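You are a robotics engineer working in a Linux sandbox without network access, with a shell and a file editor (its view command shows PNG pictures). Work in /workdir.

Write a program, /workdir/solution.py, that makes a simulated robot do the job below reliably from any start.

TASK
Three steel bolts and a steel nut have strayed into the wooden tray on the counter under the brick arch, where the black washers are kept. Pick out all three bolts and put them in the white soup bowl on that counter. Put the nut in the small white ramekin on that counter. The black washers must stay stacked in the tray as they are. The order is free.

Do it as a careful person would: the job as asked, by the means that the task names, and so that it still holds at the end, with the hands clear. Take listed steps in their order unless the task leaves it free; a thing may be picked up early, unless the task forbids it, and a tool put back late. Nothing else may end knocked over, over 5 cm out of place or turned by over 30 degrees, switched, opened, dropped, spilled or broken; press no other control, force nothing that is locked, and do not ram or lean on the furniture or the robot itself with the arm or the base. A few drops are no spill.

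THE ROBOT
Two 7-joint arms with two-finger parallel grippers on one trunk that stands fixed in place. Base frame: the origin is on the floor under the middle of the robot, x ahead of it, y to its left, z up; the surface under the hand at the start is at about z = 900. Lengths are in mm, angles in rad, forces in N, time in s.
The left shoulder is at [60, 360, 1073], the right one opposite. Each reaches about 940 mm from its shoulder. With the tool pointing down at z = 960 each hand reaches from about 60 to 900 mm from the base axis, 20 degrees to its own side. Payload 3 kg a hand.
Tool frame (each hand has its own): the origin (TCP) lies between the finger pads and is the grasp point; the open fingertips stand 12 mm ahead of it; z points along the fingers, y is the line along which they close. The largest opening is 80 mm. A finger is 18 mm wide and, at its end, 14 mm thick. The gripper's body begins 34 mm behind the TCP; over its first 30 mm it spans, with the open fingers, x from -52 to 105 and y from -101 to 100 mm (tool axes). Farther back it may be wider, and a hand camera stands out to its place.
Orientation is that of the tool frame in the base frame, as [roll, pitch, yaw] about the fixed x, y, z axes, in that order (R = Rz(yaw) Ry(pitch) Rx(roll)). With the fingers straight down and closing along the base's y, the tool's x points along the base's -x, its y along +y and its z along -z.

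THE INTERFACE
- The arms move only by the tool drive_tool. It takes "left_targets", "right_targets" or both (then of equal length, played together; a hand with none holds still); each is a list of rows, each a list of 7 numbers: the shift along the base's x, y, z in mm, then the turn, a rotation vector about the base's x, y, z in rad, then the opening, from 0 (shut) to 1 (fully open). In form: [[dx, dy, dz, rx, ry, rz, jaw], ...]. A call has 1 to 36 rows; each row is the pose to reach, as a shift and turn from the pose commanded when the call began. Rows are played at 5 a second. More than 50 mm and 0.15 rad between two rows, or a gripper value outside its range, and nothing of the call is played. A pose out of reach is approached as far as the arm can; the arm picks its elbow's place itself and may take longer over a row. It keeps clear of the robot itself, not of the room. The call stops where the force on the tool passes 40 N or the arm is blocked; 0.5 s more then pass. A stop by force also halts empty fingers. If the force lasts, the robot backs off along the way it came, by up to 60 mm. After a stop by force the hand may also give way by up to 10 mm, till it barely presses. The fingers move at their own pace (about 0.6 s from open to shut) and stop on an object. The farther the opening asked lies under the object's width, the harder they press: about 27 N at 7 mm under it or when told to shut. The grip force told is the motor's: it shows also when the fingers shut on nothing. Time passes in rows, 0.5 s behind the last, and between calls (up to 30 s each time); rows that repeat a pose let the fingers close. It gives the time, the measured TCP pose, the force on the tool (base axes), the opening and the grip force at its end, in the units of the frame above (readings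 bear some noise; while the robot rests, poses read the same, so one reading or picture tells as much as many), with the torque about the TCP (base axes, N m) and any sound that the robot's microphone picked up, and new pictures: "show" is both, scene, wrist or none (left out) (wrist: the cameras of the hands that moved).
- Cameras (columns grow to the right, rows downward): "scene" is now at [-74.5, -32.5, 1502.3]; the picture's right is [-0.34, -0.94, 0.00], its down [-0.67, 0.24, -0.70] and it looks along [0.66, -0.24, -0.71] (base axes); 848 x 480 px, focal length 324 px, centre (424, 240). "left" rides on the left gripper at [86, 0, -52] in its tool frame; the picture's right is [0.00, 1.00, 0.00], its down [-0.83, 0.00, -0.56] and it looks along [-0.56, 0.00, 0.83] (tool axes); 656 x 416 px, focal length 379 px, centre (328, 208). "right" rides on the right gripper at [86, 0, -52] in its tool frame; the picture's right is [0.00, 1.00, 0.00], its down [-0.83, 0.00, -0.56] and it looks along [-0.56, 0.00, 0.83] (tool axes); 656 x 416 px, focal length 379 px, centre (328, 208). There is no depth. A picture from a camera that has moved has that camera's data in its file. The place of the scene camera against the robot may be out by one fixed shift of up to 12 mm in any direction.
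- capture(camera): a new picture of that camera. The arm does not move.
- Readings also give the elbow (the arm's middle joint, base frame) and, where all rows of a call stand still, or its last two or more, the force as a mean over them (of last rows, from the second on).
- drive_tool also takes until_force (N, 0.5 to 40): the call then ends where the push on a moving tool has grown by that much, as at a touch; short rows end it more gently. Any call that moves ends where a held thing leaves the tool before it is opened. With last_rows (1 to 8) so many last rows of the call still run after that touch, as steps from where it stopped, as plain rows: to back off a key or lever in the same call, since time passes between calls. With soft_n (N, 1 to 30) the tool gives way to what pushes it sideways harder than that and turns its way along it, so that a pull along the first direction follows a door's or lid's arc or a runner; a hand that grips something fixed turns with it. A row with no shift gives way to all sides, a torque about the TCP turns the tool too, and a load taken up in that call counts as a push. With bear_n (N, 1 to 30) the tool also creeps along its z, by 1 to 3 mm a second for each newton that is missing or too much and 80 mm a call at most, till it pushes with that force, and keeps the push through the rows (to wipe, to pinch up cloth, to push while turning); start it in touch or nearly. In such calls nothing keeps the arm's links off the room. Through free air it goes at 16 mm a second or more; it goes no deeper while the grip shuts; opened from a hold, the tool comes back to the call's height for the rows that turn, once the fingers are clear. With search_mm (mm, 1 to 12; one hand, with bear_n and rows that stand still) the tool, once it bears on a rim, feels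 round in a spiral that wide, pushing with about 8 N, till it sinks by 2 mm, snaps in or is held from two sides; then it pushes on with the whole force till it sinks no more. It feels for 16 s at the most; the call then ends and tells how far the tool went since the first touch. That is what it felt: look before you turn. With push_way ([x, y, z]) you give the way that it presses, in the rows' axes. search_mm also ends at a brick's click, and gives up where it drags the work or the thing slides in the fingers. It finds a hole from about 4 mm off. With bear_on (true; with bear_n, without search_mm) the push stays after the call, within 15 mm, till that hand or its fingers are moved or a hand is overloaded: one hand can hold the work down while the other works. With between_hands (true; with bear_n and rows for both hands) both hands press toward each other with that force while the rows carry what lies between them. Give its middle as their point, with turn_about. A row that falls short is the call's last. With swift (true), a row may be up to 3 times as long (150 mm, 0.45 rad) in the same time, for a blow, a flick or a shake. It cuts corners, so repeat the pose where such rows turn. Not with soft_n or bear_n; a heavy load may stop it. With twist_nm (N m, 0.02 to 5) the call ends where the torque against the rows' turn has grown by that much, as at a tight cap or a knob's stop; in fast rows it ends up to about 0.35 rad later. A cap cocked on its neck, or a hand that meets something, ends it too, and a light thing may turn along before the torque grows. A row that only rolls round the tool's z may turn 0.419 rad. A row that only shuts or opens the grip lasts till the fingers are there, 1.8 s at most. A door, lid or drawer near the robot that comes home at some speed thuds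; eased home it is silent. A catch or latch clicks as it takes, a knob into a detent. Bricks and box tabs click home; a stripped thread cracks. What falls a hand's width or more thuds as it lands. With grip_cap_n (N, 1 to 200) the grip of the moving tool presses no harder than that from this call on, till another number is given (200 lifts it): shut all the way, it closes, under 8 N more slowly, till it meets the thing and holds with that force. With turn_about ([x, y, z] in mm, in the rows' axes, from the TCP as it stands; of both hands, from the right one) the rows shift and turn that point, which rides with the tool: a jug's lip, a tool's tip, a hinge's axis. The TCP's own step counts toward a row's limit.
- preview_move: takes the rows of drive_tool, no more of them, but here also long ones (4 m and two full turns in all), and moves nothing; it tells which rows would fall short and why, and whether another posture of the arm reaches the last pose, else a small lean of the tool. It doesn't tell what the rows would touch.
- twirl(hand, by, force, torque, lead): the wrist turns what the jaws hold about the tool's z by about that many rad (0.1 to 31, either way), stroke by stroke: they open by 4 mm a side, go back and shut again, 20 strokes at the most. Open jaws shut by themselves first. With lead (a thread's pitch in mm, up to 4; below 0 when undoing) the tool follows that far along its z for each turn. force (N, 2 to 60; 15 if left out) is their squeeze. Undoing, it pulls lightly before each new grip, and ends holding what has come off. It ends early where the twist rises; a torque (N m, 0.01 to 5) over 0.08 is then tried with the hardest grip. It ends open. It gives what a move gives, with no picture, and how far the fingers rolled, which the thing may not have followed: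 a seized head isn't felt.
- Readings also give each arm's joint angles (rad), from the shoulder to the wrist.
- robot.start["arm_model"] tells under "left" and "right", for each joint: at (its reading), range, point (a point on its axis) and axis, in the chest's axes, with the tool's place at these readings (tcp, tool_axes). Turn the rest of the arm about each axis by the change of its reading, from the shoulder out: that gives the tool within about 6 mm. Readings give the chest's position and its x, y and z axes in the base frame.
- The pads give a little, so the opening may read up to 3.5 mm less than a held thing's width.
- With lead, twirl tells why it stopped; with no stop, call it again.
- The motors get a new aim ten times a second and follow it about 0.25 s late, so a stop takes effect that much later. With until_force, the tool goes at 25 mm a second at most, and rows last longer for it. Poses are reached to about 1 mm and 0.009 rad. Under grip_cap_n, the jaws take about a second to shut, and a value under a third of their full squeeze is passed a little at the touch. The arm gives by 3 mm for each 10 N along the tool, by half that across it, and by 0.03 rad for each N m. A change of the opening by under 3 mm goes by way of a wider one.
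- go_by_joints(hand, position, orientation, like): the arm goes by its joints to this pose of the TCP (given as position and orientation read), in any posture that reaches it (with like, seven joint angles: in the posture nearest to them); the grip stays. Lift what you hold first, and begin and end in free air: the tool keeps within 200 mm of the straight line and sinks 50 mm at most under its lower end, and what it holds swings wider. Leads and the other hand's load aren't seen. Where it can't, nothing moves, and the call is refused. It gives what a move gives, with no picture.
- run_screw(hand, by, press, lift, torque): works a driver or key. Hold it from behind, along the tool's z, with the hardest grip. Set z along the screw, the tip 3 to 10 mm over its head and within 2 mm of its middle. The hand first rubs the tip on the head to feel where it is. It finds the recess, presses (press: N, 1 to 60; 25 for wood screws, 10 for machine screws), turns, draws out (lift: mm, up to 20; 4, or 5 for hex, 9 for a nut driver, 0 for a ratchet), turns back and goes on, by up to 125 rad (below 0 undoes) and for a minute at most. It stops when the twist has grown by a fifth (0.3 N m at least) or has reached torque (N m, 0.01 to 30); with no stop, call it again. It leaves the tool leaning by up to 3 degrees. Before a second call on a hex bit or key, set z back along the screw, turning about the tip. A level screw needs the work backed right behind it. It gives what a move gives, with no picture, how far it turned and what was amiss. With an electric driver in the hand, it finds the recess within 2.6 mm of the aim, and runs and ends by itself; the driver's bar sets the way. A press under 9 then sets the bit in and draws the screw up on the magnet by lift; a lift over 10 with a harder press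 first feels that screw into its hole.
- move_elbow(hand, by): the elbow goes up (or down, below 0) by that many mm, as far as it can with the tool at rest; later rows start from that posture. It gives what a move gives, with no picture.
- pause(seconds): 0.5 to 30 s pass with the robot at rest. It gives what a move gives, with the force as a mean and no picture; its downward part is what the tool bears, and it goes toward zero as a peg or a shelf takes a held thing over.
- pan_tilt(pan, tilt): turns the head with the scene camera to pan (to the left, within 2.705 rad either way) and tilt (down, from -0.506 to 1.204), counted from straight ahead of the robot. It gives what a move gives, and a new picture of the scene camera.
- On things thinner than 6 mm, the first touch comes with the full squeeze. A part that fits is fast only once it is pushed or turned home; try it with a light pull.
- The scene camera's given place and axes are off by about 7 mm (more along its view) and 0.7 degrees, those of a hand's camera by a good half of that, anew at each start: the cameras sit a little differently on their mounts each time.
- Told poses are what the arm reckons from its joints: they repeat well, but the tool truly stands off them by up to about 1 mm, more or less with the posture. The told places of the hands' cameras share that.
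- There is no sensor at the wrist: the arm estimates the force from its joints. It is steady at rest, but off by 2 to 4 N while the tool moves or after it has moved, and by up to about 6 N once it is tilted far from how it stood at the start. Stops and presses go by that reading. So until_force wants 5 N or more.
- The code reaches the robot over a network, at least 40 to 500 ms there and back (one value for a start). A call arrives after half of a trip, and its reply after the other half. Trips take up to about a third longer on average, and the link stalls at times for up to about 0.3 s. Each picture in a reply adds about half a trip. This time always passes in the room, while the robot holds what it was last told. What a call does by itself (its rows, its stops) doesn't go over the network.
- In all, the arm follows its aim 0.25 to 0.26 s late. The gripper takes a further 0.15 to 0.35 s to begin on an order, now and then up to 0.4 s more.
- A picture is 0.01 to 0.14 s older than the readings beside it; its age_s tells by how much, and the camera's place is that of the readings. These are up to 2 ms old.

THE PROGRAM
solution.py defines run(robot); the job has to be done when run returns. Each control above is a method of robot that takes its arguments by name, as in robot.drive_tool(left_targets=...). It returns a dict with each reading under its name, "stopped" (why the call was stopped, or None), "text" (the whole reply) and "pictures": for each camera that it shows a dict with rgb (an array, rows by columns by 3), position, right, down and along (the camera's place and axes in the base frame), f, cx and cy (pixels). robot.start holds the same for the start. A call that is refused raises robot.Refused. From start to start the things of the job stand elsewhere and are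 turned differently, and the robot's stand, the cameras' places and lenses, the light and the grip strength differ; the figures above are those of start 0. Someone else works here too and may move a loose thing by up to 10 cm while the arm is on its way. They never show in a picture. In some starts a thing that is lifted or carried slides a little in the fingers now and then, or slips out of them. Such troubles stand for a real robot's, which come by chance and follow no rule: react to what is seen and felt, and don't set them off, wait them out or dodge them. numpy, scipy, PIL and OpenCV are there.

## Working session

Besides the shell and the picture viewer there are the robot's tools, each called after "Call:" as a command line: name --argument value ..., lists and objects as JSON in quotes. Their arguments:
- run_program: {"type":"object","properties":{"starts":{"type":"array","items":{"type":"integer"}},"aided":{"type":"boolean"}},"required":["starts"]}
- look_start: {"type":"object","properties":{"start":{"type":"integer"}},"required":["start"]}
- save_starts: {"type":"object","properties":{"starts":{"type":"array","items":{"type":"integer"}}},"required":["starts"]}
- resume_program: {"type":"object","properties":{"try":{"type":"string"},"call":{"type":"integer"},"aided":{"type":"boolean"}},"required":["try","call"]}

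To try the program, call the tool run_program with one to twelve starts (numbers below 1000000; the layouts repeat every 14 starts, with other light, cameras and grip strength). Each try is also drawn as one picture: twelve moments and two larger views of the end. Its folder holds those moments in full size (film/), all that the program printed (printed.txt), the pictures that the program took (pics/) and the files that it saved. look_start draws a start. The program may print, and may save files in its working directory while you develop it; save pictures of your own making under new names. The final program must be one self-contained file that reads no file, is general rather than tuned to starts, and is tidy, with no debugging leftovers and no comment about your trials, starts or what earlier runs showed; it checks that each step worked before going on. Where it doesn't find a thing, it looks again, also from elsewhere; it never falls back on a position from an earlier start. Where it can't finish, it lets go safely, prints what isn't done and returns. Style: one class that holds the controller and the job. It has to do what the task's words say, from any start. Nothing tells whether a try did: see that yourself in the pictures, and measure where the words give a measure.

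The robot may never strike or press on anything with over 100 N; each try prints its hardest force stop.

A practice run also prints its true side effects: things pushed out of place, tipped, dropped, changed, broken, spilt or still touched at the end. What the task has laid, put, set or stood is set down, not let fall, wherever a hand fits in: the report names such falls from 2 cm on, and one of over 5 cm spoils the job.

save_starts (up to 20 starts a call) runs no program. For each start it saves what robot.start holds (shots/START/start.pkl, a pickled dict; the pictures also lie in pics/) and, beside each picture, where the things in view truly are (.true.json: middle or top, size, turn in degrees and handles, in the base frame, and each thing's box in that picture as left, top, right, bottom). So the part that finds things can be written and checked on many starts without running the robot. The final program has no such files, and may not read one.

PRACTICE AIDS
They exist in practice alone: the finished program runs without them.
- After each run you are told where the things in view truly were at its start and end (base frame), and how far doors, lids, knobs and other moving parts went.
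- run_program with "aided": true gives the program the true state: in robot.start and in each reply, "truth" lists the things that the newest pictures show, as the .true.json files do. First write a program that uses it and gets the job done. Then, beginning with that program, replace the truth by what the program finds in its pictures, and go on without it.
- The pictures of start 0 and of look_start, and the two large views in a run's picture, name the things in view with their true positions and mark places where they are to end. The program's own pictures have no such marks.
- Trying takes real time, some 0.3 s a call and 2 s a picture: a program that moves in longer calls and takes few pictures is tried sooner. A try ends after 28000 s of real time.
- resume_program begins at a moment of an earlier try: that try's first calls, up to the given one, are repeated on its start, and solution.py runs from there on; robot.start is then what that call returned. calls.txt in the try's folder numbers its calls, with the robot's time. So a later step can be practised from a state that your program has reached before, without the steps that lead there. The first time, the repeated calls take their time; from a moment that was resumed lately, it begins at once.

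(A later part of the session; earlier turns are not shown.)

View /workdir/dbg/a.png

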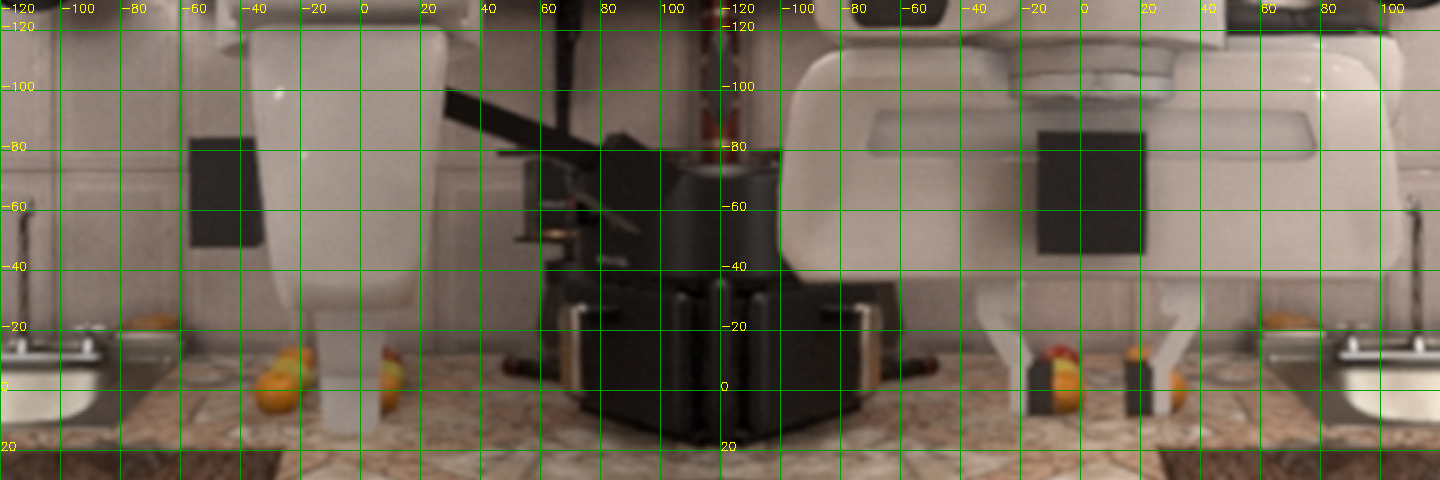

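```bash
cd /workdir && cat > core.py <<'E'
"""Sorts stray steel parts out of a tray: the bolts into the soup bowl, the nut into the ramekin."""
from itertools import product
from types import SimpleNamespace

import cv2
import numpy as np
from scipy.spatial.transform import Rotation

HANDS = ("left", "right")
SIDE = {"left": 1, "right": -1}
COUNTER = 900.0
TRAY = SimpleNamespace(half=np.array([95.0, 130.0]), wall=8.0, rim=35.0, floor=6.0)
WASHERS = SimpleNamespace(radius=11.0, height=18.0)
VESSELS = {
    "bowl": SimpleNamespace(radius=80.0, rim=48.0, inner=(36.0, 75.0), floor=5.0),
    "ramekin": SimpleNamespace(radius=50.0, rim=50.0, inner=(33.0, 41.0), floor=5.0),
}
PARTS = {
    "bolt": SimpleNamespace(count=3, goal="bowl", length=60.0, width=10.0, middle=6.0, top=16.0, period=np.pi),
    "nut": SimpleNamespace(count=1, goal="ramekin", length=24.0, width=21.0, middle=5.0, top=10.0, period=np.pi / 3),
}
FINGERTIP = 12.0
FULL_OPENING = 80.0
ARM_SPAN = 711.0


class Sorter:
    def __init__(self, robot):
        self.robot = robot
        self.reading = robot.start
        self.yaw = {hand: SIDE[hand] * np.pi for hand in HANDS}
        self.opening = {hand: FULL_OPENING for hand in HANDS}
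        self.tray = None
        self.washers = None
        self.vessels = {}
        self.parts = []
        self.delivered = {kind: 0 for kind in PARTS}

    # ---------------------------------------------------------------- motion

    @staticmethod
    def axes(pose):
        angles = np.asarray(pose, float)[..., 3:] * [1, -1, 1]
        return Rotation.from_euler("ZYX", angles).as_matrix() * [1, -1, -1]

    @staticmethod
    def heading(angle):
        return np.stack([np.cos(angle), np.sin(angle)], -1)

    def pose(self, hand):
        roll, pitch, yaw = self.reading[hand + "_orientation"]
        yaw += 2 * np.pi * np.round((self.yaw[hand] - yaw) / (2 * np.pi))
        return np.array([*self.reading[hand + "_position"], yaw, -pitch, roll % (2 * np.pi) - np.pi])

    def move(self, hand, *targets, opening=None, step=40.0, **options):
        if opening is not None:
            self.opening[hand] = float(opening)
        path, last = [], self.pose(hand)
        for target in targets:
            change = target - last
            count = int(max(np.linalg.norm(change[:3]) / step, np.abs(change[3:]).sum() / 0.13)) + 1
            path += list(np.linspace(last, target, count + 1)[1:])
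            last = target
        path.append(last)
        for leg in np.array_split(path, -(-len(path) // 22)):
            now = self.pose(hand)
            turns = Rotation.from_matrix(self.axes(leg) @ self.axes(now).T).as_rotvec()
            jaws = np.full(len(leg), self.opening[hand] / FULL_OPENING)
            rows = np.column_stack([leg[:, :3] - now[:3], turns, jaws])
            self.reading = self.robot.drive_tool(**{hand + "_targets": rows.tolist()}, **options)
            self.yaw[hand] = (now[3] + leg[-1, 3]) / 2
            if self.reading["stopped"]:
                return False
        return np.linalg.norm(self.pose(hand)[:3] - last[:3]) < 5

    def set_fingers(self, hand, opening):
        self.opening[hand] = float(opening)
        rows = [[0, 0, 0, 0, 0, 0, self.opening[hand] / FULL_OPENING]] * 3
        self.reading = self.robot.drive_tool(**{hand + "_targets": rows})

    def holding(self, hand):
        return self.opening[hand] == 0 and self.reading[hand + "_width"] > 4

    @staticmethod
    def at_height(pose, z):
        return np.array([*pose[:2], z, *pose[3:]])

    def travel(self, hand, target, opening=None):
        now = self.pose(hand)
        safe = COUNTER + 105
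        self.move(hand, self.at_height(now, max(now[2], safe)))if now[2] < safe - 25 else None
        return self.move(hand, self.at_height(target, max(target[2], safe)), target, opening=opening)

    def park(self, hand):
        rest = np.array([520, SIDE[hand] * 360, COUNTER + 330, 0, 0.4, 0])
        if np.linalg.norm(self.pose(hand)[:3] - rest[:3]) > 20:
            self.travel(hand, rest)

    # -------------------------------------------------------------- planning

    def reaches(self, hand, poses):
        arm = poses[..., :3] - [60, SIDE[hand] * 360, 1073]
        along = (arm * self.axes(poses)[..., 2]).sum(-1)
        across = np.sqrt((arm ** 2).sum(-1) - along ** 2)
        twist = SIDE[hand] * (poses[..., 3] - np.arctan2(arm[..., 1], arm[..., 0]))
        return (np.hypot(along - 207, across - 88) < ARM_SPAN) & (twist > -0.35) & (twist < 3.8)

    def tray_depth(self, xy):
        centre, angle = self.tray[:2], self.tray[2]
        local = (xy - centre) @ self.heading(np.array([angle, angle + np.pi / 2])).T
        return (TRAY.half - np.abs(local)).min(-1)

    def support(self, xy, margin=0.0):
        depth = self.tray_depth(xy)
        height = np.where(depth > TRAY.wall + margin, TRAY.floor, np.where(depth > -margin, TRAY.rim, 0))
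        for name, centre in self.vessels.items():
            vessel, radius = VESSELS[name], np.linalg.norm(xy - centre, axis=-1)
            inside = np.interp(radius + margin, vessel.inner, [vessel.floor, vessel.rim])
            height = np.maximum(height, inside * (radius < vessel.radius + margin))
        return COUNTER + height

    def skyline(self, xy, skip=None, margin=3.0):
        height = self.support(xy, margin)
        near = np.linalg.norm(xy - self.washers, axis=-1) < WASHERS.radius + margin + 2
        height = np.maximum(height, near * (COUNTER + TRAY.floor + WASHERS.height + 3))
        for part in self.parts:
            if part is not skip:
                shape = PARTS[part.kind]
                local = (xy - part.centre[:2]) @ self.heading(part.angle + np.array([0, np.pi / 2])).T
                body = (np.abs(local) < np.array([shape.length, shape.width]) / 2 + margin).all(-1)
                head = (np.abs(local - [26, 0]) < np.array([4, 9]) + margin).all(-1) & (part.kind == "bolt")
                height = np.maximum(height, np.where(head, part.centre[2] + 10, body * (part.centre[2] + 6)))
        return height

    @staticmethod
    def hand_points(opening):
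        fingers = [(x, side * (opening / 2 + y), z) for x, side in product((-9, 0, 9), (-1, 1))
                   for y, z in ((0, FINGERTIP), (7, FINGERTIP), (14, FINGERTIP), (21, -19), (27, -29))]
        body = [(x, y, z) for y in np.linspace(-101, 101, 27) for x, z in ((-27, -60), (-18, -34), (18, -34), (27, -60))]
        ends = [(x, y, -34) for x, y in product((-9, 0, 9), (-101, 101))]
        fittings = [(x, y, z) for y in np.linspace(-21, 21, 5) for x, z in
                    ((-52, -80), (-52, -63), (-52, -46), (-42, -46), (-32, -46), (75, -56), (85, -50), (95, -43), (105, -37))]
        return np.array(fingers + body + ends + fittings, float)

    def lowest(self, poses, points, skip=None):
        offsets = np.einsum("nij,pj->npi", self.axes(poses), points)
        return (self.skyline(poses[:, None, :2] + offsets[..., :2], skip) - offsets[..., 2]).max(1) + 1

    def workable(self, hand, poses):
        return self.reaches(hand, poses) & self.reaches(hand, poses + [0, 0, 70, 0, 0, 0])

    def plan_grasps(self, hand, part):
        shape, plans = PARTS[part.kind], []
        if part.kind == "bolt":
            styles = [(0, 10, 0), (0.35, 18, 8), (-0.35, 18, 8), (0.7, 30, 20), (-0.7, 30, 20), (np.pi / 2, 60, 25)]
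        else:
            styles = [(0, 21, 0), (0.25, 24, 6), (-0.25, 24, 6), (0.5, 24, 12)]
        for (skew, width, penalty), gap in product(styles, (13, 8, 4)):
            opening = min(width + 2 * gap, FULL_OPENING)
            slides = (4, -4, 10, -12, -20) if width == 10 else (0, -4, 4)
            yaws = part.angle + skew + shape.period * np.arange(-8, 9)
            grid = np.array(list(product(yaws[np.abs(yaws) < 4.5], np.arange(-0.3, 0.75, 0.1), (0, -0.1, 0.1, -0.2, 0.2), slides)))
            yaw, pitch, roll, slide = grid.T
            way = np.where(np.cos(yaw - part.angle) < 0, -1, 1)
            poses = np.column_stack([np.tile(part.centre, (len(grid), 1)), yaw, pitch, roll])
            poses[:, :2] += (way * slide)[:, None] * self.heading(yaw)
            poses[:, :3] -= 7 * self.axes(poses)[..., 2]
            cost = (penalty + 0.8 * (13 - gap) + 0.3 * np.abs(slide - slides[0]) + 30 * pitch ** 2 + 40 * np.abs(roll)
                    + 2 * np.abs(yaw) + 20 * np.maximum(-pitch, 0))
            keep = self.workable(hand, poses)
            poses, cost = poses[keep], cost[keep]
            if not len(poses):
                continue
            poses[:, 2] = np.maximum(self.lowest(poses, self.hand_points(opening), part), part.centre[2])
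            bite = FINGERTIP - ((part.centre - poses[:, :3]) * self.axes(poses)[..., 2]).sum(1)
            cost += 3 * np.maximum(5 - bite, 0)
            plans += [SimpleNamespace(hand=hand, pose=p, opening=opening, cost=c)
                      for p, c in zip(poses[bite > 0.5], cost[bite > 0.5])]
        return sorted(plans, key=lambda plan: plan.cost)

    def held_points(self, part, pose):
        shape = PARTS[part.kind]
        along, across = self.heading(part.angle), self.heading(part.angle + np.pi / 2)
        points = [[*(a * shape.length * along + b * shape.width * across), -shape.middle]
                  for a, b in product(np.linspace(-0.5, 0.5, 7), (-0.5, 0.5))]
        return (part.centre + np.array(points) - pose[:3]) @ self.axes(pose)

    def plan_release(self, hand, load, spots, spot_costs, yaw_now, skip=None):
        grid = np.array(list(product(range(len(spots)), SIDE[hand] * np.arange(-1.2, 3.7, 0.3), np.arange(-0.2, 0.85, 0.1))))
        index, yaw, pitch = grid[:, 0].astype(int), grid[:, 1], grid[:, 2]
        ground = self.support(spots).min()
        poses = np.column_stack([spots[index], np.full(len(grid), ground), yaw, pitch, 0 * yaw])
        poses[:, :3] -= self.axes(poses) @ load.mean(0)
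        cost = spot_costs[index] + 2 * np.abs(yaw - yaw_now) + 10 * pitch ** 2
        keep = self.workable(hand, poses)
        if not keep.any():
            return None
        poses, cost = poses[keep], cost[keep]
        z = self.lowest(poses, np.vstack([self.hand_points(np.ptp(load[:, 1]) + 10), load]), skip)
        fall = z - poses[:, 2]
        cost += fall + 3 * np.maximum(fall - 15, 0)
        best = np.argmin(cost)
        return SimpleNamespace(pose=self.at_height(poses[best], z[best]), fall=fall[best], cost=cost[best])

    def plan_delivery(self, hand, kind, load, yaw_now, skip=None):
        name = PARTS[kind].goal
        offsets = np.array(list(product(np.linspace(-1, 1, 5), repeat=2))) * (20 if name == "bowl" else 6)
        radius = np.linalg.norm(offsets, axis=1)
        last = self.delivered[kind] + 1 >= PARTS[kind].count
        return self.plan_release(hand, load, self.vessels[name] + offsets, 0.3 * np.abs(radius - (0 if last else 15)), yaw_now, skip)

    def plan_relay(self, hand, load, yaw_now):
        spots = np.array(list(product(np.arange(450, 760, 15.0), np.arange(-210, 211, 15.0))))
        room = self.free_room(spots)
        cost = (0.5 * np.maximum(70 - room, 0) + 0.02 * np.linalg.norm(spots - self.pose(hand)[:2], axis=1)
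                + 0.3 * np.maximum(np.hypot(spots[:, 0] - 60, np.abs(spots[:, 1]) + 360) - 740, 0))
        for name, centre in self.vessels.items():
            cost += 0.3 * np.maximum(VESSELS[name].radius + 115 - np.linalg.norm(spots - centre, axis=1), 0)
        best = [i for i in np.argsort(cost) if room[i] > 45][:20]
        return self.plan_release(hand, load, spots[best], cost[best], yaw_now) if best else None

    def plan_route(self, hand, start, end, kind):
        shifts = np.array(list(product(np.arange(-150, 151, 25.0), repeat=2)))
        vias = (start + end) / 2 + np.pad(shifts, ((0, 0), (0, 4)))
        paths = np.concatenate([np.linspace(start, vias, 15), np.linspace(vias, end, 15)]).swapaxes(0, 1)
        xy = paths[..., :2]
        steps = np.linalg.norm(np.diff(xy, axis=1), axis=-1)
        risk = 1 + 0.5 * np.maximum(75 - np.linalg.norm(xy - self.washers, axis=-1), 0)
        for name, centre in self.vessels.items():
            if name != PARTS[kind].goal:
                risk += 2.0 * (np.linalg.norm(xy - centre, axis=-1) < VESSELS[name].radius + 25)
        risk += 0.5 * np.maximum(self.edge + 70 - xy[..., 0], 0)
        cost = (steps * risk[:, 1:]).sum(1) + 0.01 * np.linalg.norm(shifts, axis=1)
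        cost += 1e3 * (~self.reaches(hand, paths.reshape(-1, 6))).reshape(len(vias), -1).sum(1)
        return vias[np.argmin(cost)]

    def choose(self, part):
        options = []
        for hand in HANDS:
            plans = self.plan_grasps(hand, part)
            by_pitch = {round(plan.pose[4], 1): plan for plan in reversed(plans)}
            for plan in sorted(by_pitch.values(), key=lambda plan: plan.cost)[:4]:
                drop = self.plan_delivery(hand, part.kind, self.held_points(part, plan.pose), plan.pose[3], part)
                if drop and drop.fall < 40:
                    options.append((plan.cost + drop.cost, plan, False))
            if plans:
                options.append((plans[0].cost + (100 if self.in_both_reaches(part) else 25), plans[0], True))
        return min(options, key=lambda option: option[0])[1:] if options else (None, False)

    @staticmethod
    def in_both_reaches(part):
        return np.hypot(part.centre[0] - 60, abs(part.centre[1]) + 360) < 770

    def view_pose(self, hand, point, height, yaw, pitch):
        """A pose from which the hand's camera has the point in the middle, leaning as reach demands."""
        for lean in np.arange(pitch, 1.2, 0.05):
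            pose = np.array([0, 0, 0, yaw, lean, 0.0])
            camera, sight = self.axes(pose) @ [86, 0, -52], self.axes(pose) @ [-0.5, 0, 0.866]
            pose[:3] = point - camera + sight * (height + camera[2] - point[2]) / sight[2]
            if self.reaches(hand, pose):
                return pose
        bearing = np.arctan2(point[1] - SIDE[hand] * 360, point[0] - 60)
        return None if yaw == bearing else self.view_pose(hand, point, height, bearing, pitch)

    # ------------------------------------------------------------------- job

    def is_home(self, part):
        name = PARTS[part.kind].goal
        return np.linalg.norm(part.centre[:2] - self.vessels[name]) < VESSELS[name].inner[1]

    def strays(self, kind=None):
        return [part for part in self.parts if not self.is_home(part) and kind in (None, part.kind)]

    def pick(self, part):
        plan, relay = self.choose(part)
        for _ in range(4):
            if plan is None:
                return None
            hand = plan.hand
            self.park(HANDS[hand == "left"])
            self.travel(hand, self.view_pose(hand, part.centre, COUNTER + 90, plan.pose[3], max(plan.pose[4], 0.2)), plan.opening)
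            self.look(hand)
            seen = min(self.strays(part.kind), key=lambda other: np.linalg.norm(other.centre - part.centre), default=None)
            if seen is None:
                return None
            shift, part = np.linalg.norm(seen.centre - part.centre), seen
            plan, relay = self.choose(part)
            if plan and plan.hand == hand and shift < 25:
                break
        else:
            return None
        self.move(hand, self.at_height(plan.pose, COUNTER + 80), opening=plan.opening)
        self.descend(hand, plan.pose, 3)
        if self.pose(hand)[2] > plan.pose[2] + 3:
            print(f"The fingers met something above the {part.kind}; looking again.")
            return None
        self.move(hand, self.at_height(plan.pose, self.pose(hand)[2] + 0.7))
        self.set_fingers(hand, 0)
        if not self.holding(hand):
            print(f"The grip missed the {part.kind}; looking again.")
            self.set_fingers(hand, 15)
            return None
        self.parts = [other for other in self.parts if other is not part]
        return hand, self.held_points(part, self.pose(hand)), relay

    def descend(self, hand, pose, beyond):
        if self.move(hand, self.at_height(pose, pose[2] + 6), step=5, until_force=7):
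            self.move(hand, self.at_height(pose, pose[2] - beyond), step=2, until_force=6)

    def carry(self, hand, kind, load, relay):
        level = COUNTER + 78
        self.move(hand, self.at_height(self.pose(hand), level), step=15)
        for _ in range(4):
            if not self.holding(hand):
                return False
            now = self.pose(hand)
            plan = self.plan_relay(hand, load, now[3]) if relay else self.plan_delivery(hand, kind, load, now[3])
            above = self.at_height(plan.pose, level)
            if _ and np.linalg.norm(above[:2] - now[:2]) < 30:
                break
            self.move(hand, self.plan_route(hand, now, above, kind), above, step=30)
            if self.holding(hand):
                self.look(hand)
        self.move(hand, above, step=20)
        if not self.holding(hand):
            return False
        self.descend(hand, plan.pose, 3 if relay else 0)
        if not self.holding(hand):
            return False
        print('release', kind, 'fall', round(plan.fall, 1), 'short', round(self.pose(hand)[2] - plan.pose[2], 1), plan.pose.round(2))
        self.set_fingers(hand, self.reading[hand + "_width"] + 10)
        now = self.pose(hand)
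        self.travel(hand, self.view_pose(hand, now[:3], COUNTER + 110, now[3], max(now[4], 0.35)))
        self.look(hand)
        if not relay:
            self.delivered[kind] += 1
        return True

    def work(self):
        self.survey()
        for _ in range(24):
            strays = self.strays()
            if not strays:
                break
            part = min(strays, key=lambda part: (self.tray_depth(part.centre[:2]) > 0, part.centre[1] + 0.5 * part.centre[0]))
            grip = self.pick(part)
            if grip:
                hand, load, relay = grip
                if not self.carry(hand, part.kind, load, relay):
                    print(f"The {part.kind} slipped out; looking for it.")
                    now = self.pose(hand)
                    self.travel(hand, self.view_pose(hand, np.array([*now[:2], COUNTER]), COUNTER + 170, now[3], 0.5), FULL_OPENING)
                    self.look(hand)
        for hand in HANDS:
            self.park(hand)

    def survey(self):
        for hand in HANDS:
            s = SIDE[hand]
            self.move(hand, np.array([560, s * 360, COUNTER + 330, s * np.pi, 0, 0]))
        for hand in HANDS:
            s = SIDE[hand]
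            self.look(hand)
            for pose in ([700, s * 300, COUNTER + 280, s * np.pi / 2, 0.1, 0], [620, s * 80, COUNTER + 300, 0, 0.55, 0], [650, s * 330, COUNTER + 360, 0, 0.6, 0]):
                self.move(hand, np.array(pose))
                self.look(hand)
        self.look('scene')


def run(robot):
    Sorter(robot).work()
E
cat > dev_aided.py <<'E'


import pickle, time, traceback
class Proxy:
    def __init__(s, robot):
        s.r=robot; s.start=robot.start; s.Refused=robot.Refused; s.log=[]; s.last=robot.start; s.n=0
        s.rec(robot.start)
    def rec(s,rep):
        if 'left_position' in rep: s.last=rep
        for c,p in rep.get('pictures',{}).items():
            s.log.append(dict(n=s.n,cam=c,pic={k:v for k,v in p.items() if k!='rgb'},truth=rep.get('truth'),reading={k:v for k,v in s.last.items() if k not in('pictures','text','truth','arm_model')}))
    def __getattr__(s,name):
        def f(**kw):
            rep=getattr(s.r,name)(**kw); s.n+=1; s.rec(rep)
            extra=[l for l in rep['text'].split('\n') if not l.startswith(('left_','right_','chest','head','time','taken')) and 'as much as was asked' not in l]
            if extra: print('   [%d t=%s]'%(s.n,rep.get('time_s')),' | '.join(extra)[:260])
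            return rep
        return f
class Aided(Sorter):
    prev=None
    def look(s,hand):
        rep=s.robot.capture(camera=hand)
        T=[t for t in rep['truth'] if 'size' in t]
        cur=[(t['name'],tuple(t['centre']),t['yaw'],t['tilt']) for t in T]
        if s.prev:
            ch=[c for c in cur if not any(c[0]==p[0] and np.linalg.norm(np.subtract(c[1],p[1]))<2 for p in s.prev) and c[0]!='batter jug']
            if ch: print('  [%d t=%s]'%(s.robot.n,s.reading['time_s']),hand,'held' if hand!='scene' and s.holding(hand) else '',ch, s.pose(hand).round(1) if hand!='scene' else '', s.reading.get(hand+'_width'))
        s.prev=cur
        s.parts=[]
        for t in T:
            c=np.array(t['centre'])
            if t['name']=='fruit tray':
                if s.tray is None: s.edge=c[0]-235
                s.tray=np.array([*c[:2],np.radians(t['yaw'])])
            if t['name']=='tap washer': s.washers=c[:2]
            if t['name']=='soup bowl': s.vessels['bowl']=c[:2]
            if t['name']=='ramekin': s.vessels['ramekin']=c[:2]
            if t['name'] in PARTS and not any(s.holding(h) and np.linalg.norm(s.pose(h)[:3]-c)<40 for h in HANDS):
                a=np.radians(t['yaw']+(180 if t['name']=='bolt' else 90)); a=(a+np.pi)%(2*np.pi)-np.pi
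                s.parts.append(SimpleNamespace(kind=t['name'],centre=c,angle=a))
    def free_room(s,xy):
        r=np.minimum(xy[:,0]-s.edge,-s.tray_depth(xy))
        for n,c in s.vessels.items(): r=np.minimum(r,np.linalg.norm(xy-c,axis=1)-VESSELS[n].radius)
        return r
    def choose(s,part):
        t=time.process_time(); p,r=super().choose(part)
        print('choose',part.kind,part.centre,p and (p.hand,p.pose.round(2),p.opening,round(p.cost,1)),r,round(time.process_time()-t,1)); return p,r
def run(robot):
    np.set_printoptions(suppress=True)
    p=Proxy(robot)
    try: Aided(p).work()
    finally: pickle.dump(p.log,open('log.pkl','wb'))
E
cat core.py dev_aided.py > solution.py
```

```text
(no output)
```

Call:
run_program --starts '[1,9,3]' --aided true

```text
start 1: the program ran to its end; ended at 259 s after 137 calls; force stops 3, the hardest at 40 N; side effects: none; picture: runs/004_start1/film.png
truly, at the start (base frame, mm): bolt middle [832.0, 155.0, 912.0], turned 180.0 degrees; soup bowl middle [878.0, -280.0, 924.0], turned 24.0 degrees; bolt middle [752.0, 35.0, 912.0], turned 180.0 degrees; bolt middle [832.0, 35.0, 912.0], turned 180.0 degrees; nut middle [752.0, 155.0, 911.0], turned 180.0 degrees; ramekin middle [807.0, -481.0, 925.0], turned 60.0 degrees; tap washer middle [792.0, 95.0, 909.0], turned 180.0 degrees; tap washer middle [792.0, 95.0, 915.0], turned 180.0 degrees; tap washer middle [792.0, 95.0, 921.0], turned 180.0 degrees; fruit tray middle [792.0, 95.0, 917.0], turned 180.0 degrees; batter jug middle [709.0, 402.0, 955.0], turned 150.0 degrees
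truly, at the end (base frame, mm): bolt middle [877.0, -258.0, 913.0], turned -178.0 degrees; soup bowl middle [878.0, -280.0, 924.0], turned 24.0 degrees; bolt middle [876.0, -289.0, 911.0], turned -180.0 degrees; ramekin middle [807.0, -481.0, 925.0], turned 60.0 degrees; batter jug middle [709.0, 402.0, 955.0], turned 150.0 degrees
truly, parts that move: wafer iron switch turns from -11 (shut) to 11 (open) degrees: -11 at the start, -11 to -11 on the way, -11 at the end; wafer iron lid turns from 0 (shut) to 92 (open) degrees: -0 at the start, -0 to -0 on the way, -0 at the end; blender dial turns from 0 (shut) to 100 (open) degrees: 0 at the start, 0 to 0 on the way, 0 at the end; air fryer heat knob turns from 0 (shut) to 150 (open) degrees: 0 at the start, 0 to 0 on the way, 0 at the end; air fryer basket slides from 0 (shut) to 160 (open) mm: 0 at the start, 0 to 0 on the way, 0 at the end; air fryer timer turns from 0 (shut) to 240 (open) degrees: 0 at the start, 0 to 0 on the way, 0 at the end
 3, the hardest at 40 N
   [120 t=227.2] right joints allow a turn about the tool's z of: [4.363, -1.745] | stops so far: 3, the hardest at 40 N
choose bolt [630. 104. 906.] ('right', array([634., 104., 913.,   0.,   0.,   0.]), 36, np.float64(0.0)) False 1.1
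   [122 t=230.0] right joints allow a turn about the tool's z of: [4.538, -1.571] | stops so far: 3, the hardest at 40 N
   [123 t=233.5] right joints allow a turn about the tool's z of: [4.538, -1.571] | stops so far: 3, the hardest at 40 N
   [124 t=235.7] right joints allow a turn about the tool's z of: [4.538, -1.571] | stops so far: 3, the hardest at 40 N
   [125 t=236.8] right joints allow a turn about the tool's z of: [4.538, -1.571] | stops so far: 3, the hardest at 40 N
   [126 t=238.5] right joints allow a turn about the tool's z of: [4.538, -1.571] | stops so far: 3, the hardest at 40 N
   [127 t=240.4] right joints allow a turn about the tool's z of: [4.538, -1.571] | stops so far: 3, the hardest at 40 N
   [128 t=244.7] right joints allow a turn about the tool's z of: [5.061, -0.873] | stops so far: 3, the hardest at 40 N
  [129 t=244.7] right held [('bolt', (877.0, -259.0, 969.0), -180.0, 15), ('floury clay dish', (1060.0, -40.0, 912.0), 180.0, 0), ('blender base', (1050.0, -585.0, 988.0), -118.0, 0), ('blender base plug', (1196.0, -500.0, 1000.0), -90.0, 90), ('blender jug', (1059.0, -607.0, 1160.0), -68.0, 0)] [ 880.1 -259.6  977.7    0.     0.2   -0. ] 8.9
   [130 t=246.2] right joints allow a turn about the tool's z of: [5.061, -0.873] | stops so far: 3, the hardest at 40 N
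   [131 t=248.7] right joints allow a turn about the tool's z of: [5.061, -0.873] | stops so far: 3, the hardest at 40 N
   [132 t=250.4] right joints allow a turn about the tool's z of: [5.061, -0.873] | stops so far: 3, the hardest at 40 N
release bolt fall 13.1 short 0.1 [ 879.67 -259.58  932.69   -0.      0.2    -0.  ]
   [133 t=252.1] right joints allow a turn about the tool's z of: [5.061, -0.873] | stops so far: 3, the hardest at 40 N
   [134 t=253.4] right joints allow a turn about the tool's z of: [5.061, -0.873] | stops so far: 3, the hardest at 40 N
   [135 t=254.9] right joints allow a turn about the tool's z of: [5.411, -1.047] | stops so far: 3, the hardest at 40 N
  [136 t=254.9] right  [('bolt', (877.0, -258.0, 913.0), -178.0, 8)] [ 844.5 -259.6 1010.2   -0.     0.3   -0. ] 18.8
   [137 t=258.7] right joints allow a turn about the tool's z of: [5.061, -1.222] | stops so far: 3, the hardest at 40 N

start 9: the program ran to its end; ended at 254 s after 140 calls; force stops 1, the hardest at 40 N; side effects: none; picture: runs/004_start9/film.png
truly, at the start (base frame, mm): bolt middle [832.0, 255.0, 912.0], turned 180.0 degrees; soup bowl middle [917.0, -191.0, 924.0], turned 141.0 degrees; bolt middle [752.0, 135.0, 912.0], turned 180.0 degrees; bolt middle [832.0, 135.0, 912.0], turned 180.0 degrees; nut middle [752.0, 255.0, 911.0], turned 180.0 degrees; ramekin middle [661.0, -327.0, 925.0], turned -33.0 degrees; tap washer middle [792.0, 195.0, 909.0], turned 180.0 degrees; tap washer middle [792.0, 195.0, 915.0], turned 180.0 degrees; tap washer middle [792.0, 195.0, 921.0], turned 180.0 degrees; batter jug middle [709.0, 502.0, 955.0], turned 150.0 degrees; fruit tray middle [792.0, 195.0, 917.0], turned 180.0 degrees
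truly, at the end (base frame, mm): bolt middle [917.0, -213.0, 912.0], turned -180.0 degrees; soup bowl middle [917.0, -191.0, 924.0], turned 141.0 degrees; bolt middle [921.0, -198.0, 911.0], turned -175.0 degrees; bolt middle [907.0, -182.0, 911.0], turned -164.0 degrees; nut middle [666.0, -329.0, 909.0], turned -167.0 degrees; ramekin middle [661.0, -327.0, 925.0], turned -33.0 degrees; tap washer middle [791.0, 198.0, 921.0], turned 180.0 degrees; batter jug middle [709.0, 502.0, 955.0], turned 150.0 degrees; fruit tray middle [789.0, 202.0, 917.0], turned 180.0 degrees
truly, parts that move: wafer iron switch turns from -11 (shut) to 11 (open) degrees: -11 at the start, -11 to -11 on the way, -11 at the end; wafer iron lid turns from 0 (shut) to 92 (open) degrees: -0 at the start, -0 to -0 on the way, -0 at the end; blender dial turns from 0 (shut) to 100 (open) degrees: 0 at the start, 0 to 0 on the way, 0 at the end
n about the tool's z of: [1.222, -5.934] | stops so far: 1, the hardest at 40 N
   [123 t=224.9] right joints allow a turn about the tool's z of: [5.236, -0.873] | stops so far: 1, the hardest at 40 N
choose bolt [705.   2. 906.] ('right', array([713.61,   2.  , 914.55,   0.  ,   0.2 ,   0.  ]), 36, np.float64(3.0)) False 0.8
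   [125 t=226.9] right joints allow a turn about the tool's z of: [5.236, -0.873] | stops so far: 1, the hardest at 40 N
   [126 t=230.1] right joints allow a turn about the tool's z of: [5.236, -0.873] | stops so far: 1, the hardest at 40 N
   [127 t=232.1] right joints allow a turn about the tool's z of: [5.236, -0.873] | stops so far: 1, the hardest at 40 N
   [128 t=233.1] right joints allow a turn about the tool's z of: [5.236, -0.873] | stops so far: 1, the hardest at 40 N
   [129 t=235.0] right joints allow a turn about the tool's z of: [5.236, -0.873] | stops so far: 1, the hardest at 40 N
   [130 t=236.8] right joints allow a turn about the tool's z of: [5.236, -0.873] | stops so far: 1, the hardest at 40 N
   [131 t=240.2] right joints allow a turn about the tool's z of: [5.585, -0.175] | stops so far: 1, the hardest at 40 N
  [132 t=240.2] right held [('bolt', (924.0, -212.0, 967.0), -163.0, 21), ('blender base', (1050.0, -485.0, 988.0), -118.0, 0), ('blender base plug', (1196.0, -400.0, 1000.0), -90.0, 90), ('blender jug', (1059.0, -507.0, 1160.0), -68.0, 0)] [ 929.6 -209.9  978.     0.3    0.5   -0. ] 8.5
   [133 t=241.6] right joints allow a turn about the tool's z of: [5.585, -0.175] | stops so far: 1, the hardest at 40 N
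   [134 t=244.1] right joints allow a turn about the tool's z of: [5.585, 0.0] | stops so far: 1, the hardest at 40 N
   [135 t=245.7] right joints allow a turn about the tool's z of: [5.585, 0.0] | stops so far: 1, the hardest at 40 N
release bolt fall 14.2 short -0.3 [ 930.29 -209.6   935.83    0.3     0.5     0.  ]
   [136 t=247.2] right joints allow a turn about the tool's z of: [5.585, 0.0] | stops so far: 1, the hardest at 40 N
   [137 t=248.4] right joints allow a turn about the tool's z of: [5.585, -0.175] | stops so far: 1, the hardest at 40 N
   [138 t=249.8] right joints allow a turn about the tool's z of: [5.76, 0.0] | stops so far: 1, the hardest at 40 N
  [139 t=249.8] right  [('bolt', (917.0, -213.0, 912.0), -180.0, 8)] [ 885.3 -222.9 1009.3    0.3    0.5   -0. ] 18.5
   [140 t=253.4] right joints allow a turn about the tool's z of: [5.061, -1.222] | stops so far: 1, the hardest at 40 N

start 3: the program ran to its end; ended at 291 s after 155 calls; force stops 3, the hardest at 40 N; side effects: none; picture: runs/004_start3/film.png
truly, at the start (base frame, mm): bolt middle [782.0, 205.0, 912.0], turned 180.0 degrees; soup bowl middle [645.0, -167.0, 924.0], turned -129.0 degrees; bolt middle [702.0, 85.0, 912.0], turned 180.0 degrees; bolt middle [782.0, 85.0, 912.0], turned 180.0 degrees; nut middle [702.0, 205.0, 911.0], turned -180.0 degrees; ramekin middle [641.0, -364.0, 925.0], turned 75.0 degrees; tap washer middle [742.0, 145.0, 909.0], turned -180.0 degrees; tap washer middle [742.0, 145.0, 915.0], turned 180.0 degrees; tap washer middle [742.0, 145.0, 921.0], turned 180.0 degrees; batter jug middle [659.0, 452.0, 955.0], turned 150.0 degrees; fruit tray middle [742.0, 145.0, 917.0], turned -180.0 degrees; wafer iron switch middle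 [860.0, 382.0, 927.0], turned to -11.0 degrees (shut -11.0, open 11.0)
truly, at the end (base frame, mm): bolt middle [644.0, -171.0, 920.0], turned 112.0 degrees; soup bowl middle [645.0, -167.0, 924.0], turned -129.0 degrees; bolt middle [644.0, -159.0, 911.0], turned 179.0 degrees; bolt middle [636.0, -176.0, 911.0], turned 174.0 degrees; nut middle [624.0, -376.0, 914.0], turned -160.0 degrees; ramekin middle [641.0, -364.0, 925.0], turned 74.0 degrees; tap washer middle [752.0, 129.0, 921.0], turned -180.0 degrees; batter jug middle [659.0, 452.0, 955.0], turned 150.0 degrees
truly, parts that move: wafer iron switch turns from -11 (shut) to 11 (open) degrees: -11 at the start, -11 to -11 on the way, -11 at the end; wafer iron lid turns from 0 (shut) to 92 (open) degrees: -0 at the start, -0 to -0 on the way, -0 at the end; blender dial turns from 0 (shut) to 100 (open) degrees: 0 at the start, 0 to 0 on the way, 0 at the end
: 3, the hardest at 40 N
  [137 t=258.8] left  [('wafer iron plug', (1146.0, 210.0, 1020.0), -90.0, 90)] [ 746.1  194.3 1070.1   -0.     0.5   -0. ] 79.4
choose bolt [787. 194. 912.] ('left', array([791., 194., 919.,   0.,   0.,   0.]), 36, np.float64(0.0)) False 1.0
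   [138 t=262.0] left joints allow a turn about the tool's z of: [0.873, -5.411] | stops so far: 3, the hardest at 40 N
choose bolt [787. 194. 912.] ('left', array([791., 194., 919.,   0.,   0.,   0.]), 36, np.float64(0.0)) False 1.0
   [140 t=264.3] left joints allow a turn about the tool's z of: [0.873, -5.236] | stops so far: 3, the hardest at 40 N
   [141 t=267.3] left joints allow a turn about the tool's z of: [0.873, -5.411] | stops so far: 3, the hardest at 40 N
   [142 t=269.1] left joints allow a turn about the tool's z of: [0.873, -5.411] | stops so far: 3, the hardest at 40 N
   [143 t=270.1] left joints allow a turn about the tool's z of: [0.873, -5.411] | stops so far: 3, the hardest at 40 N
   [144 t=271.8] left joints allow a turn about the tool's z of: [0.873, -5.411] | stops so far: 3, the hardest at 40 N
   [145 t=273.4] left joints allow a turn about the tool's z of: [0.873, -5.236] | stops so far: 3, the hardest at 40 N
   [146 t=278.1] left joints allow a turn about the tool's z of: [0.524, -5.585] | stops so far: 3, the hardest at 40 N
  [147 t=278.1] left held [('bolt', (644.0, -168.0, 969.0), 128.0, 9)] [ 645.9 -169.6  977.7   -0.9    0.1   -0. ] 8.6
   [148 t=279.5] left joints allow a turn about the tool's z of: [0.524, -5.585] | stops so far: 3, the hardest at 40 N
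   [149 t=281.9] left joints allow a turn about the tool's z of: [0.524, -5.585] | stops so far: 3, the hardest at 40 N
   [150 t=283.3] left joints allow a turn about the tool's z of: [0.524, -5.585] | stops so far: 3, the hardest at 40 N
release bolt fall 15.4 short -0.4 [ 645.91 -169.93  933.94   -0.9     0.1    -0.  ]
   [151 t=284.7] left joints allow a turn about the tool's z of: [0.524, -5.585] | stops so far: 3, the hardest at 40 N
   [152 t=285.9] left joints allow a turn about the tool's z of: [0.524, -5.585] | stops so far: 3, the hardest at 40 N
   [153 t=287.3] left joints allow a turn about the tool's z of: [0.698, -5.76] | stops so far: 3, the hardest at 40 N
  [154 t=287.3] left  [('bolt', (644.0, -171.0, 920.0), 112.0, 4)] [ 623.9 -142.3 1010.1   -0.9    0.3    0. ] 18.7
   [155 t=291.3] left joints allow a turn about the tool's z of: [1.222, -5.934] | stops so far: 3, the hardest at 40 N
```

```bash
cd /workdir; for s in 1 9 3; do echo == $s; sed -e "s/[a-z]* joints allow a turn about the tool's z of: \[[^]]*\]//g; s/| stops so far.*//; s/np.float64//; s/  */ /g" runs/004_start$s/printed.txt | grep -E "\] .*(stop|sound|left the|slip|short)|slipped|missed|met " | grep -v "^release" | cut -c1-230; done; head -c 900 runs/004_start9/calls.txt
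```

```text
== 1
The nut slipped out; looking for it.
== 9
The grip missed the bolt; looking again.
== 3
The grip missed the bolt; looking again.
 [103 t=205.2] right hand out of reach, approached as far as the arm can: row 1 (row 1: the arm can't take that pose from this posture; short by 15.0 mm and 0.035 rad) | 
The bolt slipped out; looking for it.
The bolt slipped out; looking for it.
The bolt slipped out; looking for it.
1 1.4 s drive_tool
2 3.2 s drive_tool
3 3.4 s capture
4 6.9 s drive_tool
5 7.0 s capture
6 11.1 s drive_tool
7 11.2 s capture
8 13.7 s drive_tool
9 13.8 s capture
10 14.0 s capture
11 17.5 s drive_tool
12 17.6 s capture
13 21.7 s drive_tool
14 21.8 s capture
15 24.1 s drive_tool
16 24.2 s capture
17 24.4 s capture
18 27.3 s drive_tool
19 31.1 s drive_tool
20 31.3 s capture
21 33.3 s drive_tool
22 36.4 s drive_tool
23 38.2 s drive_tool
24 39.2 s drive_tool
25 41.0 s drive_tool
26 42.7 s drive_tool
27 46.5 s drive_tool
28 46.6 s capture
29 47.8 s drive_tool
30 50.4 s drive_tool
31 52.1 s drive_tool
32 53.5 s drive_tool
33 54.7 s drive_tool
34 56.2 s drive_tool
35 56.3 s capture
36 60.3 s drive_tool
37 63.5 s drive_tool
38 63.6 s capture
39 65.2 s drive_tool
40 68.2 s drive_tool
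41 70.0 s drive_tool
42 71.1 s drive_tool
43 72.7 s drive_tool
44 74.3 s drive_tool
45 76.3 s drive_tool
46 77.7 
```

```bash
cd /workdir && cat > flt.py <<'E'
import sys,re
last=0
for l in open(sys.argv[1]):
    m=re.search(r'stops so far: (\d+)',l); flag=''
    if m and int(m[1])>last: last=int(m[1]); flag='FORCE STOP'
    l=re.sub(r"\w+ joints allow a turn about the tool's z of: \[[^]]*\]|\| stops so far.*|np.float64|array","",l)
    l=re.sub(r"\('(?!bolt|nut|soup|ramekin|fruit|tap w|left|right)[^)]*\)[^)]*\),? ?","",l)
    l=re.sub(r' +',' ',l).strip().replace('.0,',',').replace('.0)',')')
    if re.fullmatch(r'\[\d+ t=[\d.]+\]',l) and not flag: continue
    if ' [] ' in l: continue
    print(l[:210],flag)
E
python3 flt.py runs/004_start1/printed.txt | head -32; echo; python3 flt.py runs/004_start9/printed.txt | grep -B4 -A4 FORCE; echo;  python3 flt.py runs/004_start3/printed.txt | grep -B2 -A2 -E "FORCE|slipped"
```

```text
[5 t=7.6] left [('fruit tray', (792, 95, 917), 180, 0), ] [ 700.1 300.6 1179.9 1.6 0.1 -0. ] 79.9 
choose bolt [752. 35. 912.] ('right', ([755.3 , 35. , 919.84, 0. , 0.1 , 0. ]), 36, (1.7)) False 1.4 
choose bolt [752. 35. 912.] ('right', ([755.3 , 35. , 919.84, 0. , 0.1 , 0. ]), 36, (1.7)) False 1.4 
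[25 t=43.6] FORCE STOP
[28 t=48.9] right held [('bolt', (877, -289, 969), 180, 10), ] [ 879.7 -290.2 978.1 -0. 0.2 0. ] 8.6 
release bolt fall 4.4 short 0.2 [ 879.5 -290.03 923.55 -0. 0.2 -0. ] 
[35 t=59.7] right [('bolt', (876, -289, 911), 180, 4)] [ 845.4 -289.4 1009.9 0. 0.3 -0. ] 18.8 
choose bolt [832. 35. 912.] ('right', ([838.64, 35. , 921.85, 0. , 0.5 , 0. ]), 36, (9.3)) False 0.8 
choose bolt [832. 35. 912.] ('right', ([838.64, 35. , 921.85, 0. , 0.5 , 0. ]), 36, (9.3)) False 1.0 
[45 t=79.7] right held [('bolt', (869, -269, 969), -180, 13), ] [ 879.1 -269.8 977.8 0. 0.2 0. ] 8.9 
release bolt fall 12.5 short -0.0 [ 879.35 -269.7 931.55 -0. 0.2 -0. ] 
[52 t=90.2] right [('bolt', (871, -273, 911), -168, 4)] [ 844.2 -269. 1009.9 -0. 0.3 0. ] 18.8 
choose nut [752. 155. 911.] ('left', ([752. , 155. , 919. , 0.52, 0. , 0. ]), 47, (4)) True 2.0 
choose nut [752. 155. 911.] ('left', ([752. , 155. , 919. , 0.52, 0. , 0. ]), 47, (4)) True 1.8 
[60 t=109.7] FORCE STOP
The nut slipped out; looking for it. 
choose nut [752. 155. 911.] ('left', ([752. , 155. , 919. , 0.52, 0. , 0. ]), 47, (4)) True 1.5 
choose nut [752. 155. 911.] ('left', ([752. , 155. , 919. , 0.52, 0. , 0. ]), 47, (4)) True 1.5 
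[71 t=128.8] FORCE STOP
[74 t=132.8] left held [('nut', (630, 105, 967), -175, 1)] [629. 104.6 977.7 0.6 0. -0. ] 20.1 
release nut fall 1.0 short 1.9 [629.58 105.04 913.94 0.6 0. 0. ] 
[81 t=144.5] left [('nut', (630, 106, 905), -175, 0)] [ 602.6 86.7 1010. 0.6 0.3 -0. ] 30.0 
choose nut [630. 106. 905.] ('right', ([632.36, 104.9 , 914.55, -0.44, 0.2 , 0. ]), 47, (8.8)) False 3.0 
choose nut [630. 106. 905.] ('right', ([632.36, 104.9 , 914.55, -0.44, 0.2 , 0. ]), 47, (8.8)) False 3.0 
[93 t=175.9] right held [('nut', (806, -481, 968), -166, 23), ] [ 804.8 -481.1 977.7 -0.3 0.6 -0. ] 20.1 
release nut fall 29.3 short -0.2 [ 804.15 -480.29 949.07 -0.3 0.6 -0. ] 
[100 t=185.6] right [('nut', (808, -483, 909), -168, 0)] [ 753. -464.8 1010.4 -0.3 0.6 -0. ] 30.0 
choose bolt [831. 155. 912.] ('left', ([834.3 , 155. , 919.84, 0. , 0.1 , 0. ]), 36, (1.7)) True 0.5 
[103 t=192.7] left [('tap washer', (792, 95, 909), -180, 0), ('tap washer', (792, 95, 915), -180, 0), ('tap washer', (792, 95, 921), -180, 0), ('fruit tray', (792, 95, 917), -180, 0), ] [805.7 155.4 990.1 0. 0. 
choose bolt [831. 155. 912.] ('left', ([834.3 , 155. , 919.84, 0. , 0.1 , 0. ]), 36, (1.7)) True 0.4 
[111 t=206.9] left held [('bolt', (631, 105, 971), -180, 4)] [633.6 104.9 978.3 0. 0.1 0. ] 8.9 
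release bolt fall 1.1 short -1.0 [632.57 104.99 914.07 0. 0.1 0. ] 

[103 t=185.1] right [('nut', (666, -329, 909), -167, 0)] [ 607.6 -310.6 1010.3 -0.3 0.6 -0. ] 29.9 
choose bolt [827. 264. 912.] ('left', ([831., 264., 919., 0., 0., 0.]), 36, (0)) True 0.5 
[106 t=191.3] left [('tap washer', (791, 198, 909), 180, 0), ('tap washer', (791, 198, 915), 180, 0), ] [802.3 263.7 989.8 -0. 0.2 0. ] 36.1 
choose bolt [827. 264. 912.] ('left', ([831., 264., 919., 0., 0., 0.]), 36, (0)) True 0.3 
[111 t=200.0] FORCE STOP
[114 t=205.7] left held [('bolt', (704, 0, 968), -180, 4)] [708.9 0.3 978.4 0. -0. -0. ] 8.5 
release bolt fall 1.1 short 3.1 [708.97 0.98 913.58 0. 0. 0. ] 
[121 t=216.7] left [('bolt', (705, 2, 906), 180, 4)] [ 676.4 1.6 1009.8 0. 0.3 -0. ] 18.5 
choose bolt [705. 2. 906.] ('right', ([713.61, 2. , 914.55, 0. , 0.2 , 0. ]), 36, (3)) False 0.8 

[105 t=208.2] left [('tap washer', (752, 129, 909), -180, 0), ('tap washer', (752, 129, 915), -180, 0), ('fruit tray', (747, 137, 917), 180, 0), ] [762.4 195.8 989.8 -0. 0.2 0. ] 36.1 
choose bolt [787. 195. 912.] ('left', ([791. , 194.86, 919. , -0.03, 0. , 0. ]), 36, (0.1)) False 1.0 
[110 t=217.7] FORCE STOP
The bolt slipped out; looking for it. 
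choose bolt [787. 194. 912.] ('left', ([791. , 193.86, 919. , -0.03, 0. , 0. ]), 36, (0.1)) False 0.9 
choose bolt [787. 194. 912.] ('left', ([791. , 193.86, 919. , -0.03, 0. , 0. ]), 36, (0.1)) False 0.9 
[122 t=237.9] FORCE STOP
The bolt slipped out; looking for it. 
choose bolt [787. 193. 912.] ('left', ([791. , 192.86, 919. , -0.03, 0. , 0. ]), 36, (0.1)) False 0.9 
choose bolt [787. 193. 912.] ('left', ([791. , 192.86, 919. , -0.03, 0. , 0. ]), 36, (0.1)) False 0.9 
[133 t=254.4] FORCE STOP
The bolt slipped out; looking for it. 
choose bolt [787. 194. 912.] ('left', ([791., 194., 919., 0., 0., 0.]), 36, (0)) False 1.0 
choose bolt [787. 194. 912.] ('left', ([791., 194., 919., 0., 0., 0.]), 36, (0)) False 1.0 
```

```bash
cd /workdir && cat > dev_base.py <<'E'


import pickle, time, traceback, builtins
DBG=[]
def dbg(*a):
    DBG.append(' '.join(str(x) for x in a).replace('np.float64','').replace('array',''))
def print(*a):
    dbg('PRINT',*a)
class Proxy:
    def __init__(s, robot):
        s.r=robot; s.start=robot.start; s.Refused=robot.Refused; s.log=[]; s.last=robot.start; s.n=0
        s.rec(robot.start)
    def rec(s,rep):
        if 'left_position' in rep: s.last=rep
        s.truth=rep.get('truth')
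        for c,p in rep.get('pictures',{}).items():
            s.log.append(dict(n=s.n,cam=c,pic={k:v for k,v in p.items() if k!='rgb'},truth=rep.get('truth'),reading={k:v for k,v in s.last.items() if k not in('pictures','text','truth','arm_model')}))
    def __getattr__(s,name):
        def f(**kw):
            rep=getattr(s.r,name)(**kw); s.n+=1; s.rec(rep)
            if name=='drive_tool':
                h='left' if 'left_targets' in kw else 'right'
                extra=[l.replace('the force on the tool changed by as much as was asked','TOUCH').split('; the commanded')[0] for l in rep['text'].split('\n') if not l.startswith(('left_','right_','chest','head','time','taken')) and 'joints allow' not in l]
                dbg('   [%d t=%s]'%(s.n,rep['time_s']),h[0],len(kw[h+'_targets']),rep[h+'_position'],rep[h+'_orientation'],rep[h+'_ft_force'],rep[h+'_width'],rep[h+'_finger_force'],' | '.join(extra)[:260])
            return rep
        return f
def dev_run(robot,cls):
    np.set_printoptions(suppress=True,linewidth=200)
    p=Proxy(robot)
    try: cls(p).work()
    finally:
        pickle.dump(p.log,open('log.pkl','wb')); open('debug.txt','w').write('\n'.join(DBG)+'\n')
E
cat > dev_aided.py <<'E'
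class Aided(Sorter):
    prev=None
    def look(s,hand):
        rep=s.robot.capture(camera=hand)
        T=[t for t in rep['truth'] if 'size' in t and t['name'] in ('bolt','nut','soup bowl','ramekin','fruit tray','tap washer')]
        cur=[(t['name'],tuple(map(int,t['centre'])),int(t['yaw']),t['tilt']) for t in T]
        if s.prev:
            ch=[c for c in cur if not any(c[0]==p[0] and np.linalg.norm(np.subtract(c[1],p[1]))<2 for p in s.prev)]
            if ch: dbg('TRUTH [%d]'%(s.robot.n),hand,'held' if hand!='scene' and s.holding(hand) else '',ch)
        s.prev=(s.prev or [])+cur
        s.parts=[]
        for t in T:
            c=np.array(t['centre'])
            if t['name']=='fruit tray':
                if s.tray is None: s.edge=c[0]-235
                s.tray=np.array([*c[:2],np.radians(t['yaw'])])
            if t['name']=='tap washer': s.washers=c[:2]
            if t['name']=='soup bowl': s.vessels['bowl']=c[:2]
            if t['name']=='ramekin': s.vessels['ramekin']=c[:2]
            if t['name'] in PARTS and not any(s.holding(h) and np.linalg.norm(s.pose(h)[:3]-c)<40 for h in HANDS):
                a=np.radians(t['yaw']+(180 if t['name']=='bolt' else 90)); a=(a+np.pi)%(2*np.pi)-np.pi
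                s.parts.append(SimpleNamespace(kind=t['name'],centre=c,angle=a))
    def free_room(s,xy):
        r=np.minimum(xy[:,0]-s.edge,-s.tray_depth(xy))
        for n,c in s.vessels.items(): r=np.minimum(r,np.linalg.norm(xy-c,axis=1)-VESSELS[n].radius)
        return r
    def choose(s,part):
        t=time.process_time(); p,r=super().choose(part)
        dbg('choose',part.kind,part.centre,p and (p.hand,p.pose.round(2),p.opening,round(p.cost,1)),r,round(time.process_time()-t,1)); return p,r
def run(robot): dev_run(robot,Aided)
E
cat > dev_t.py <<'E'
class T(Aided):
    def work(s):
        s.look('scene'); h='left'
        s.travel(h,np.array([742,195-10,990,0,0,0.]),20)
        for pitch in (0,0.2):
          for rise in (0.7,1.2,1.8,2.5):
            p=np.array([742,188,919+pitch*8,0,pitch,0.])
            s.move(h,s.at_height(p,935),opening=20)
            dbg('pitch',pitch,'rise',rise)
            s.descend(h,p,3)
            s.reading=s.robot.drive_tool(left_targets=[[0,0,rise,0,0,0,.25]]*2)
            s.set_fingers(h,0)
        s.move(h,s.at_height(p,1035),opening=20)
def run(robot): dev_run(robot,T)
E
cat core.py dev_base.py dev_aided.py dev_t.py > solution.py
```

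```text
(no output)
```

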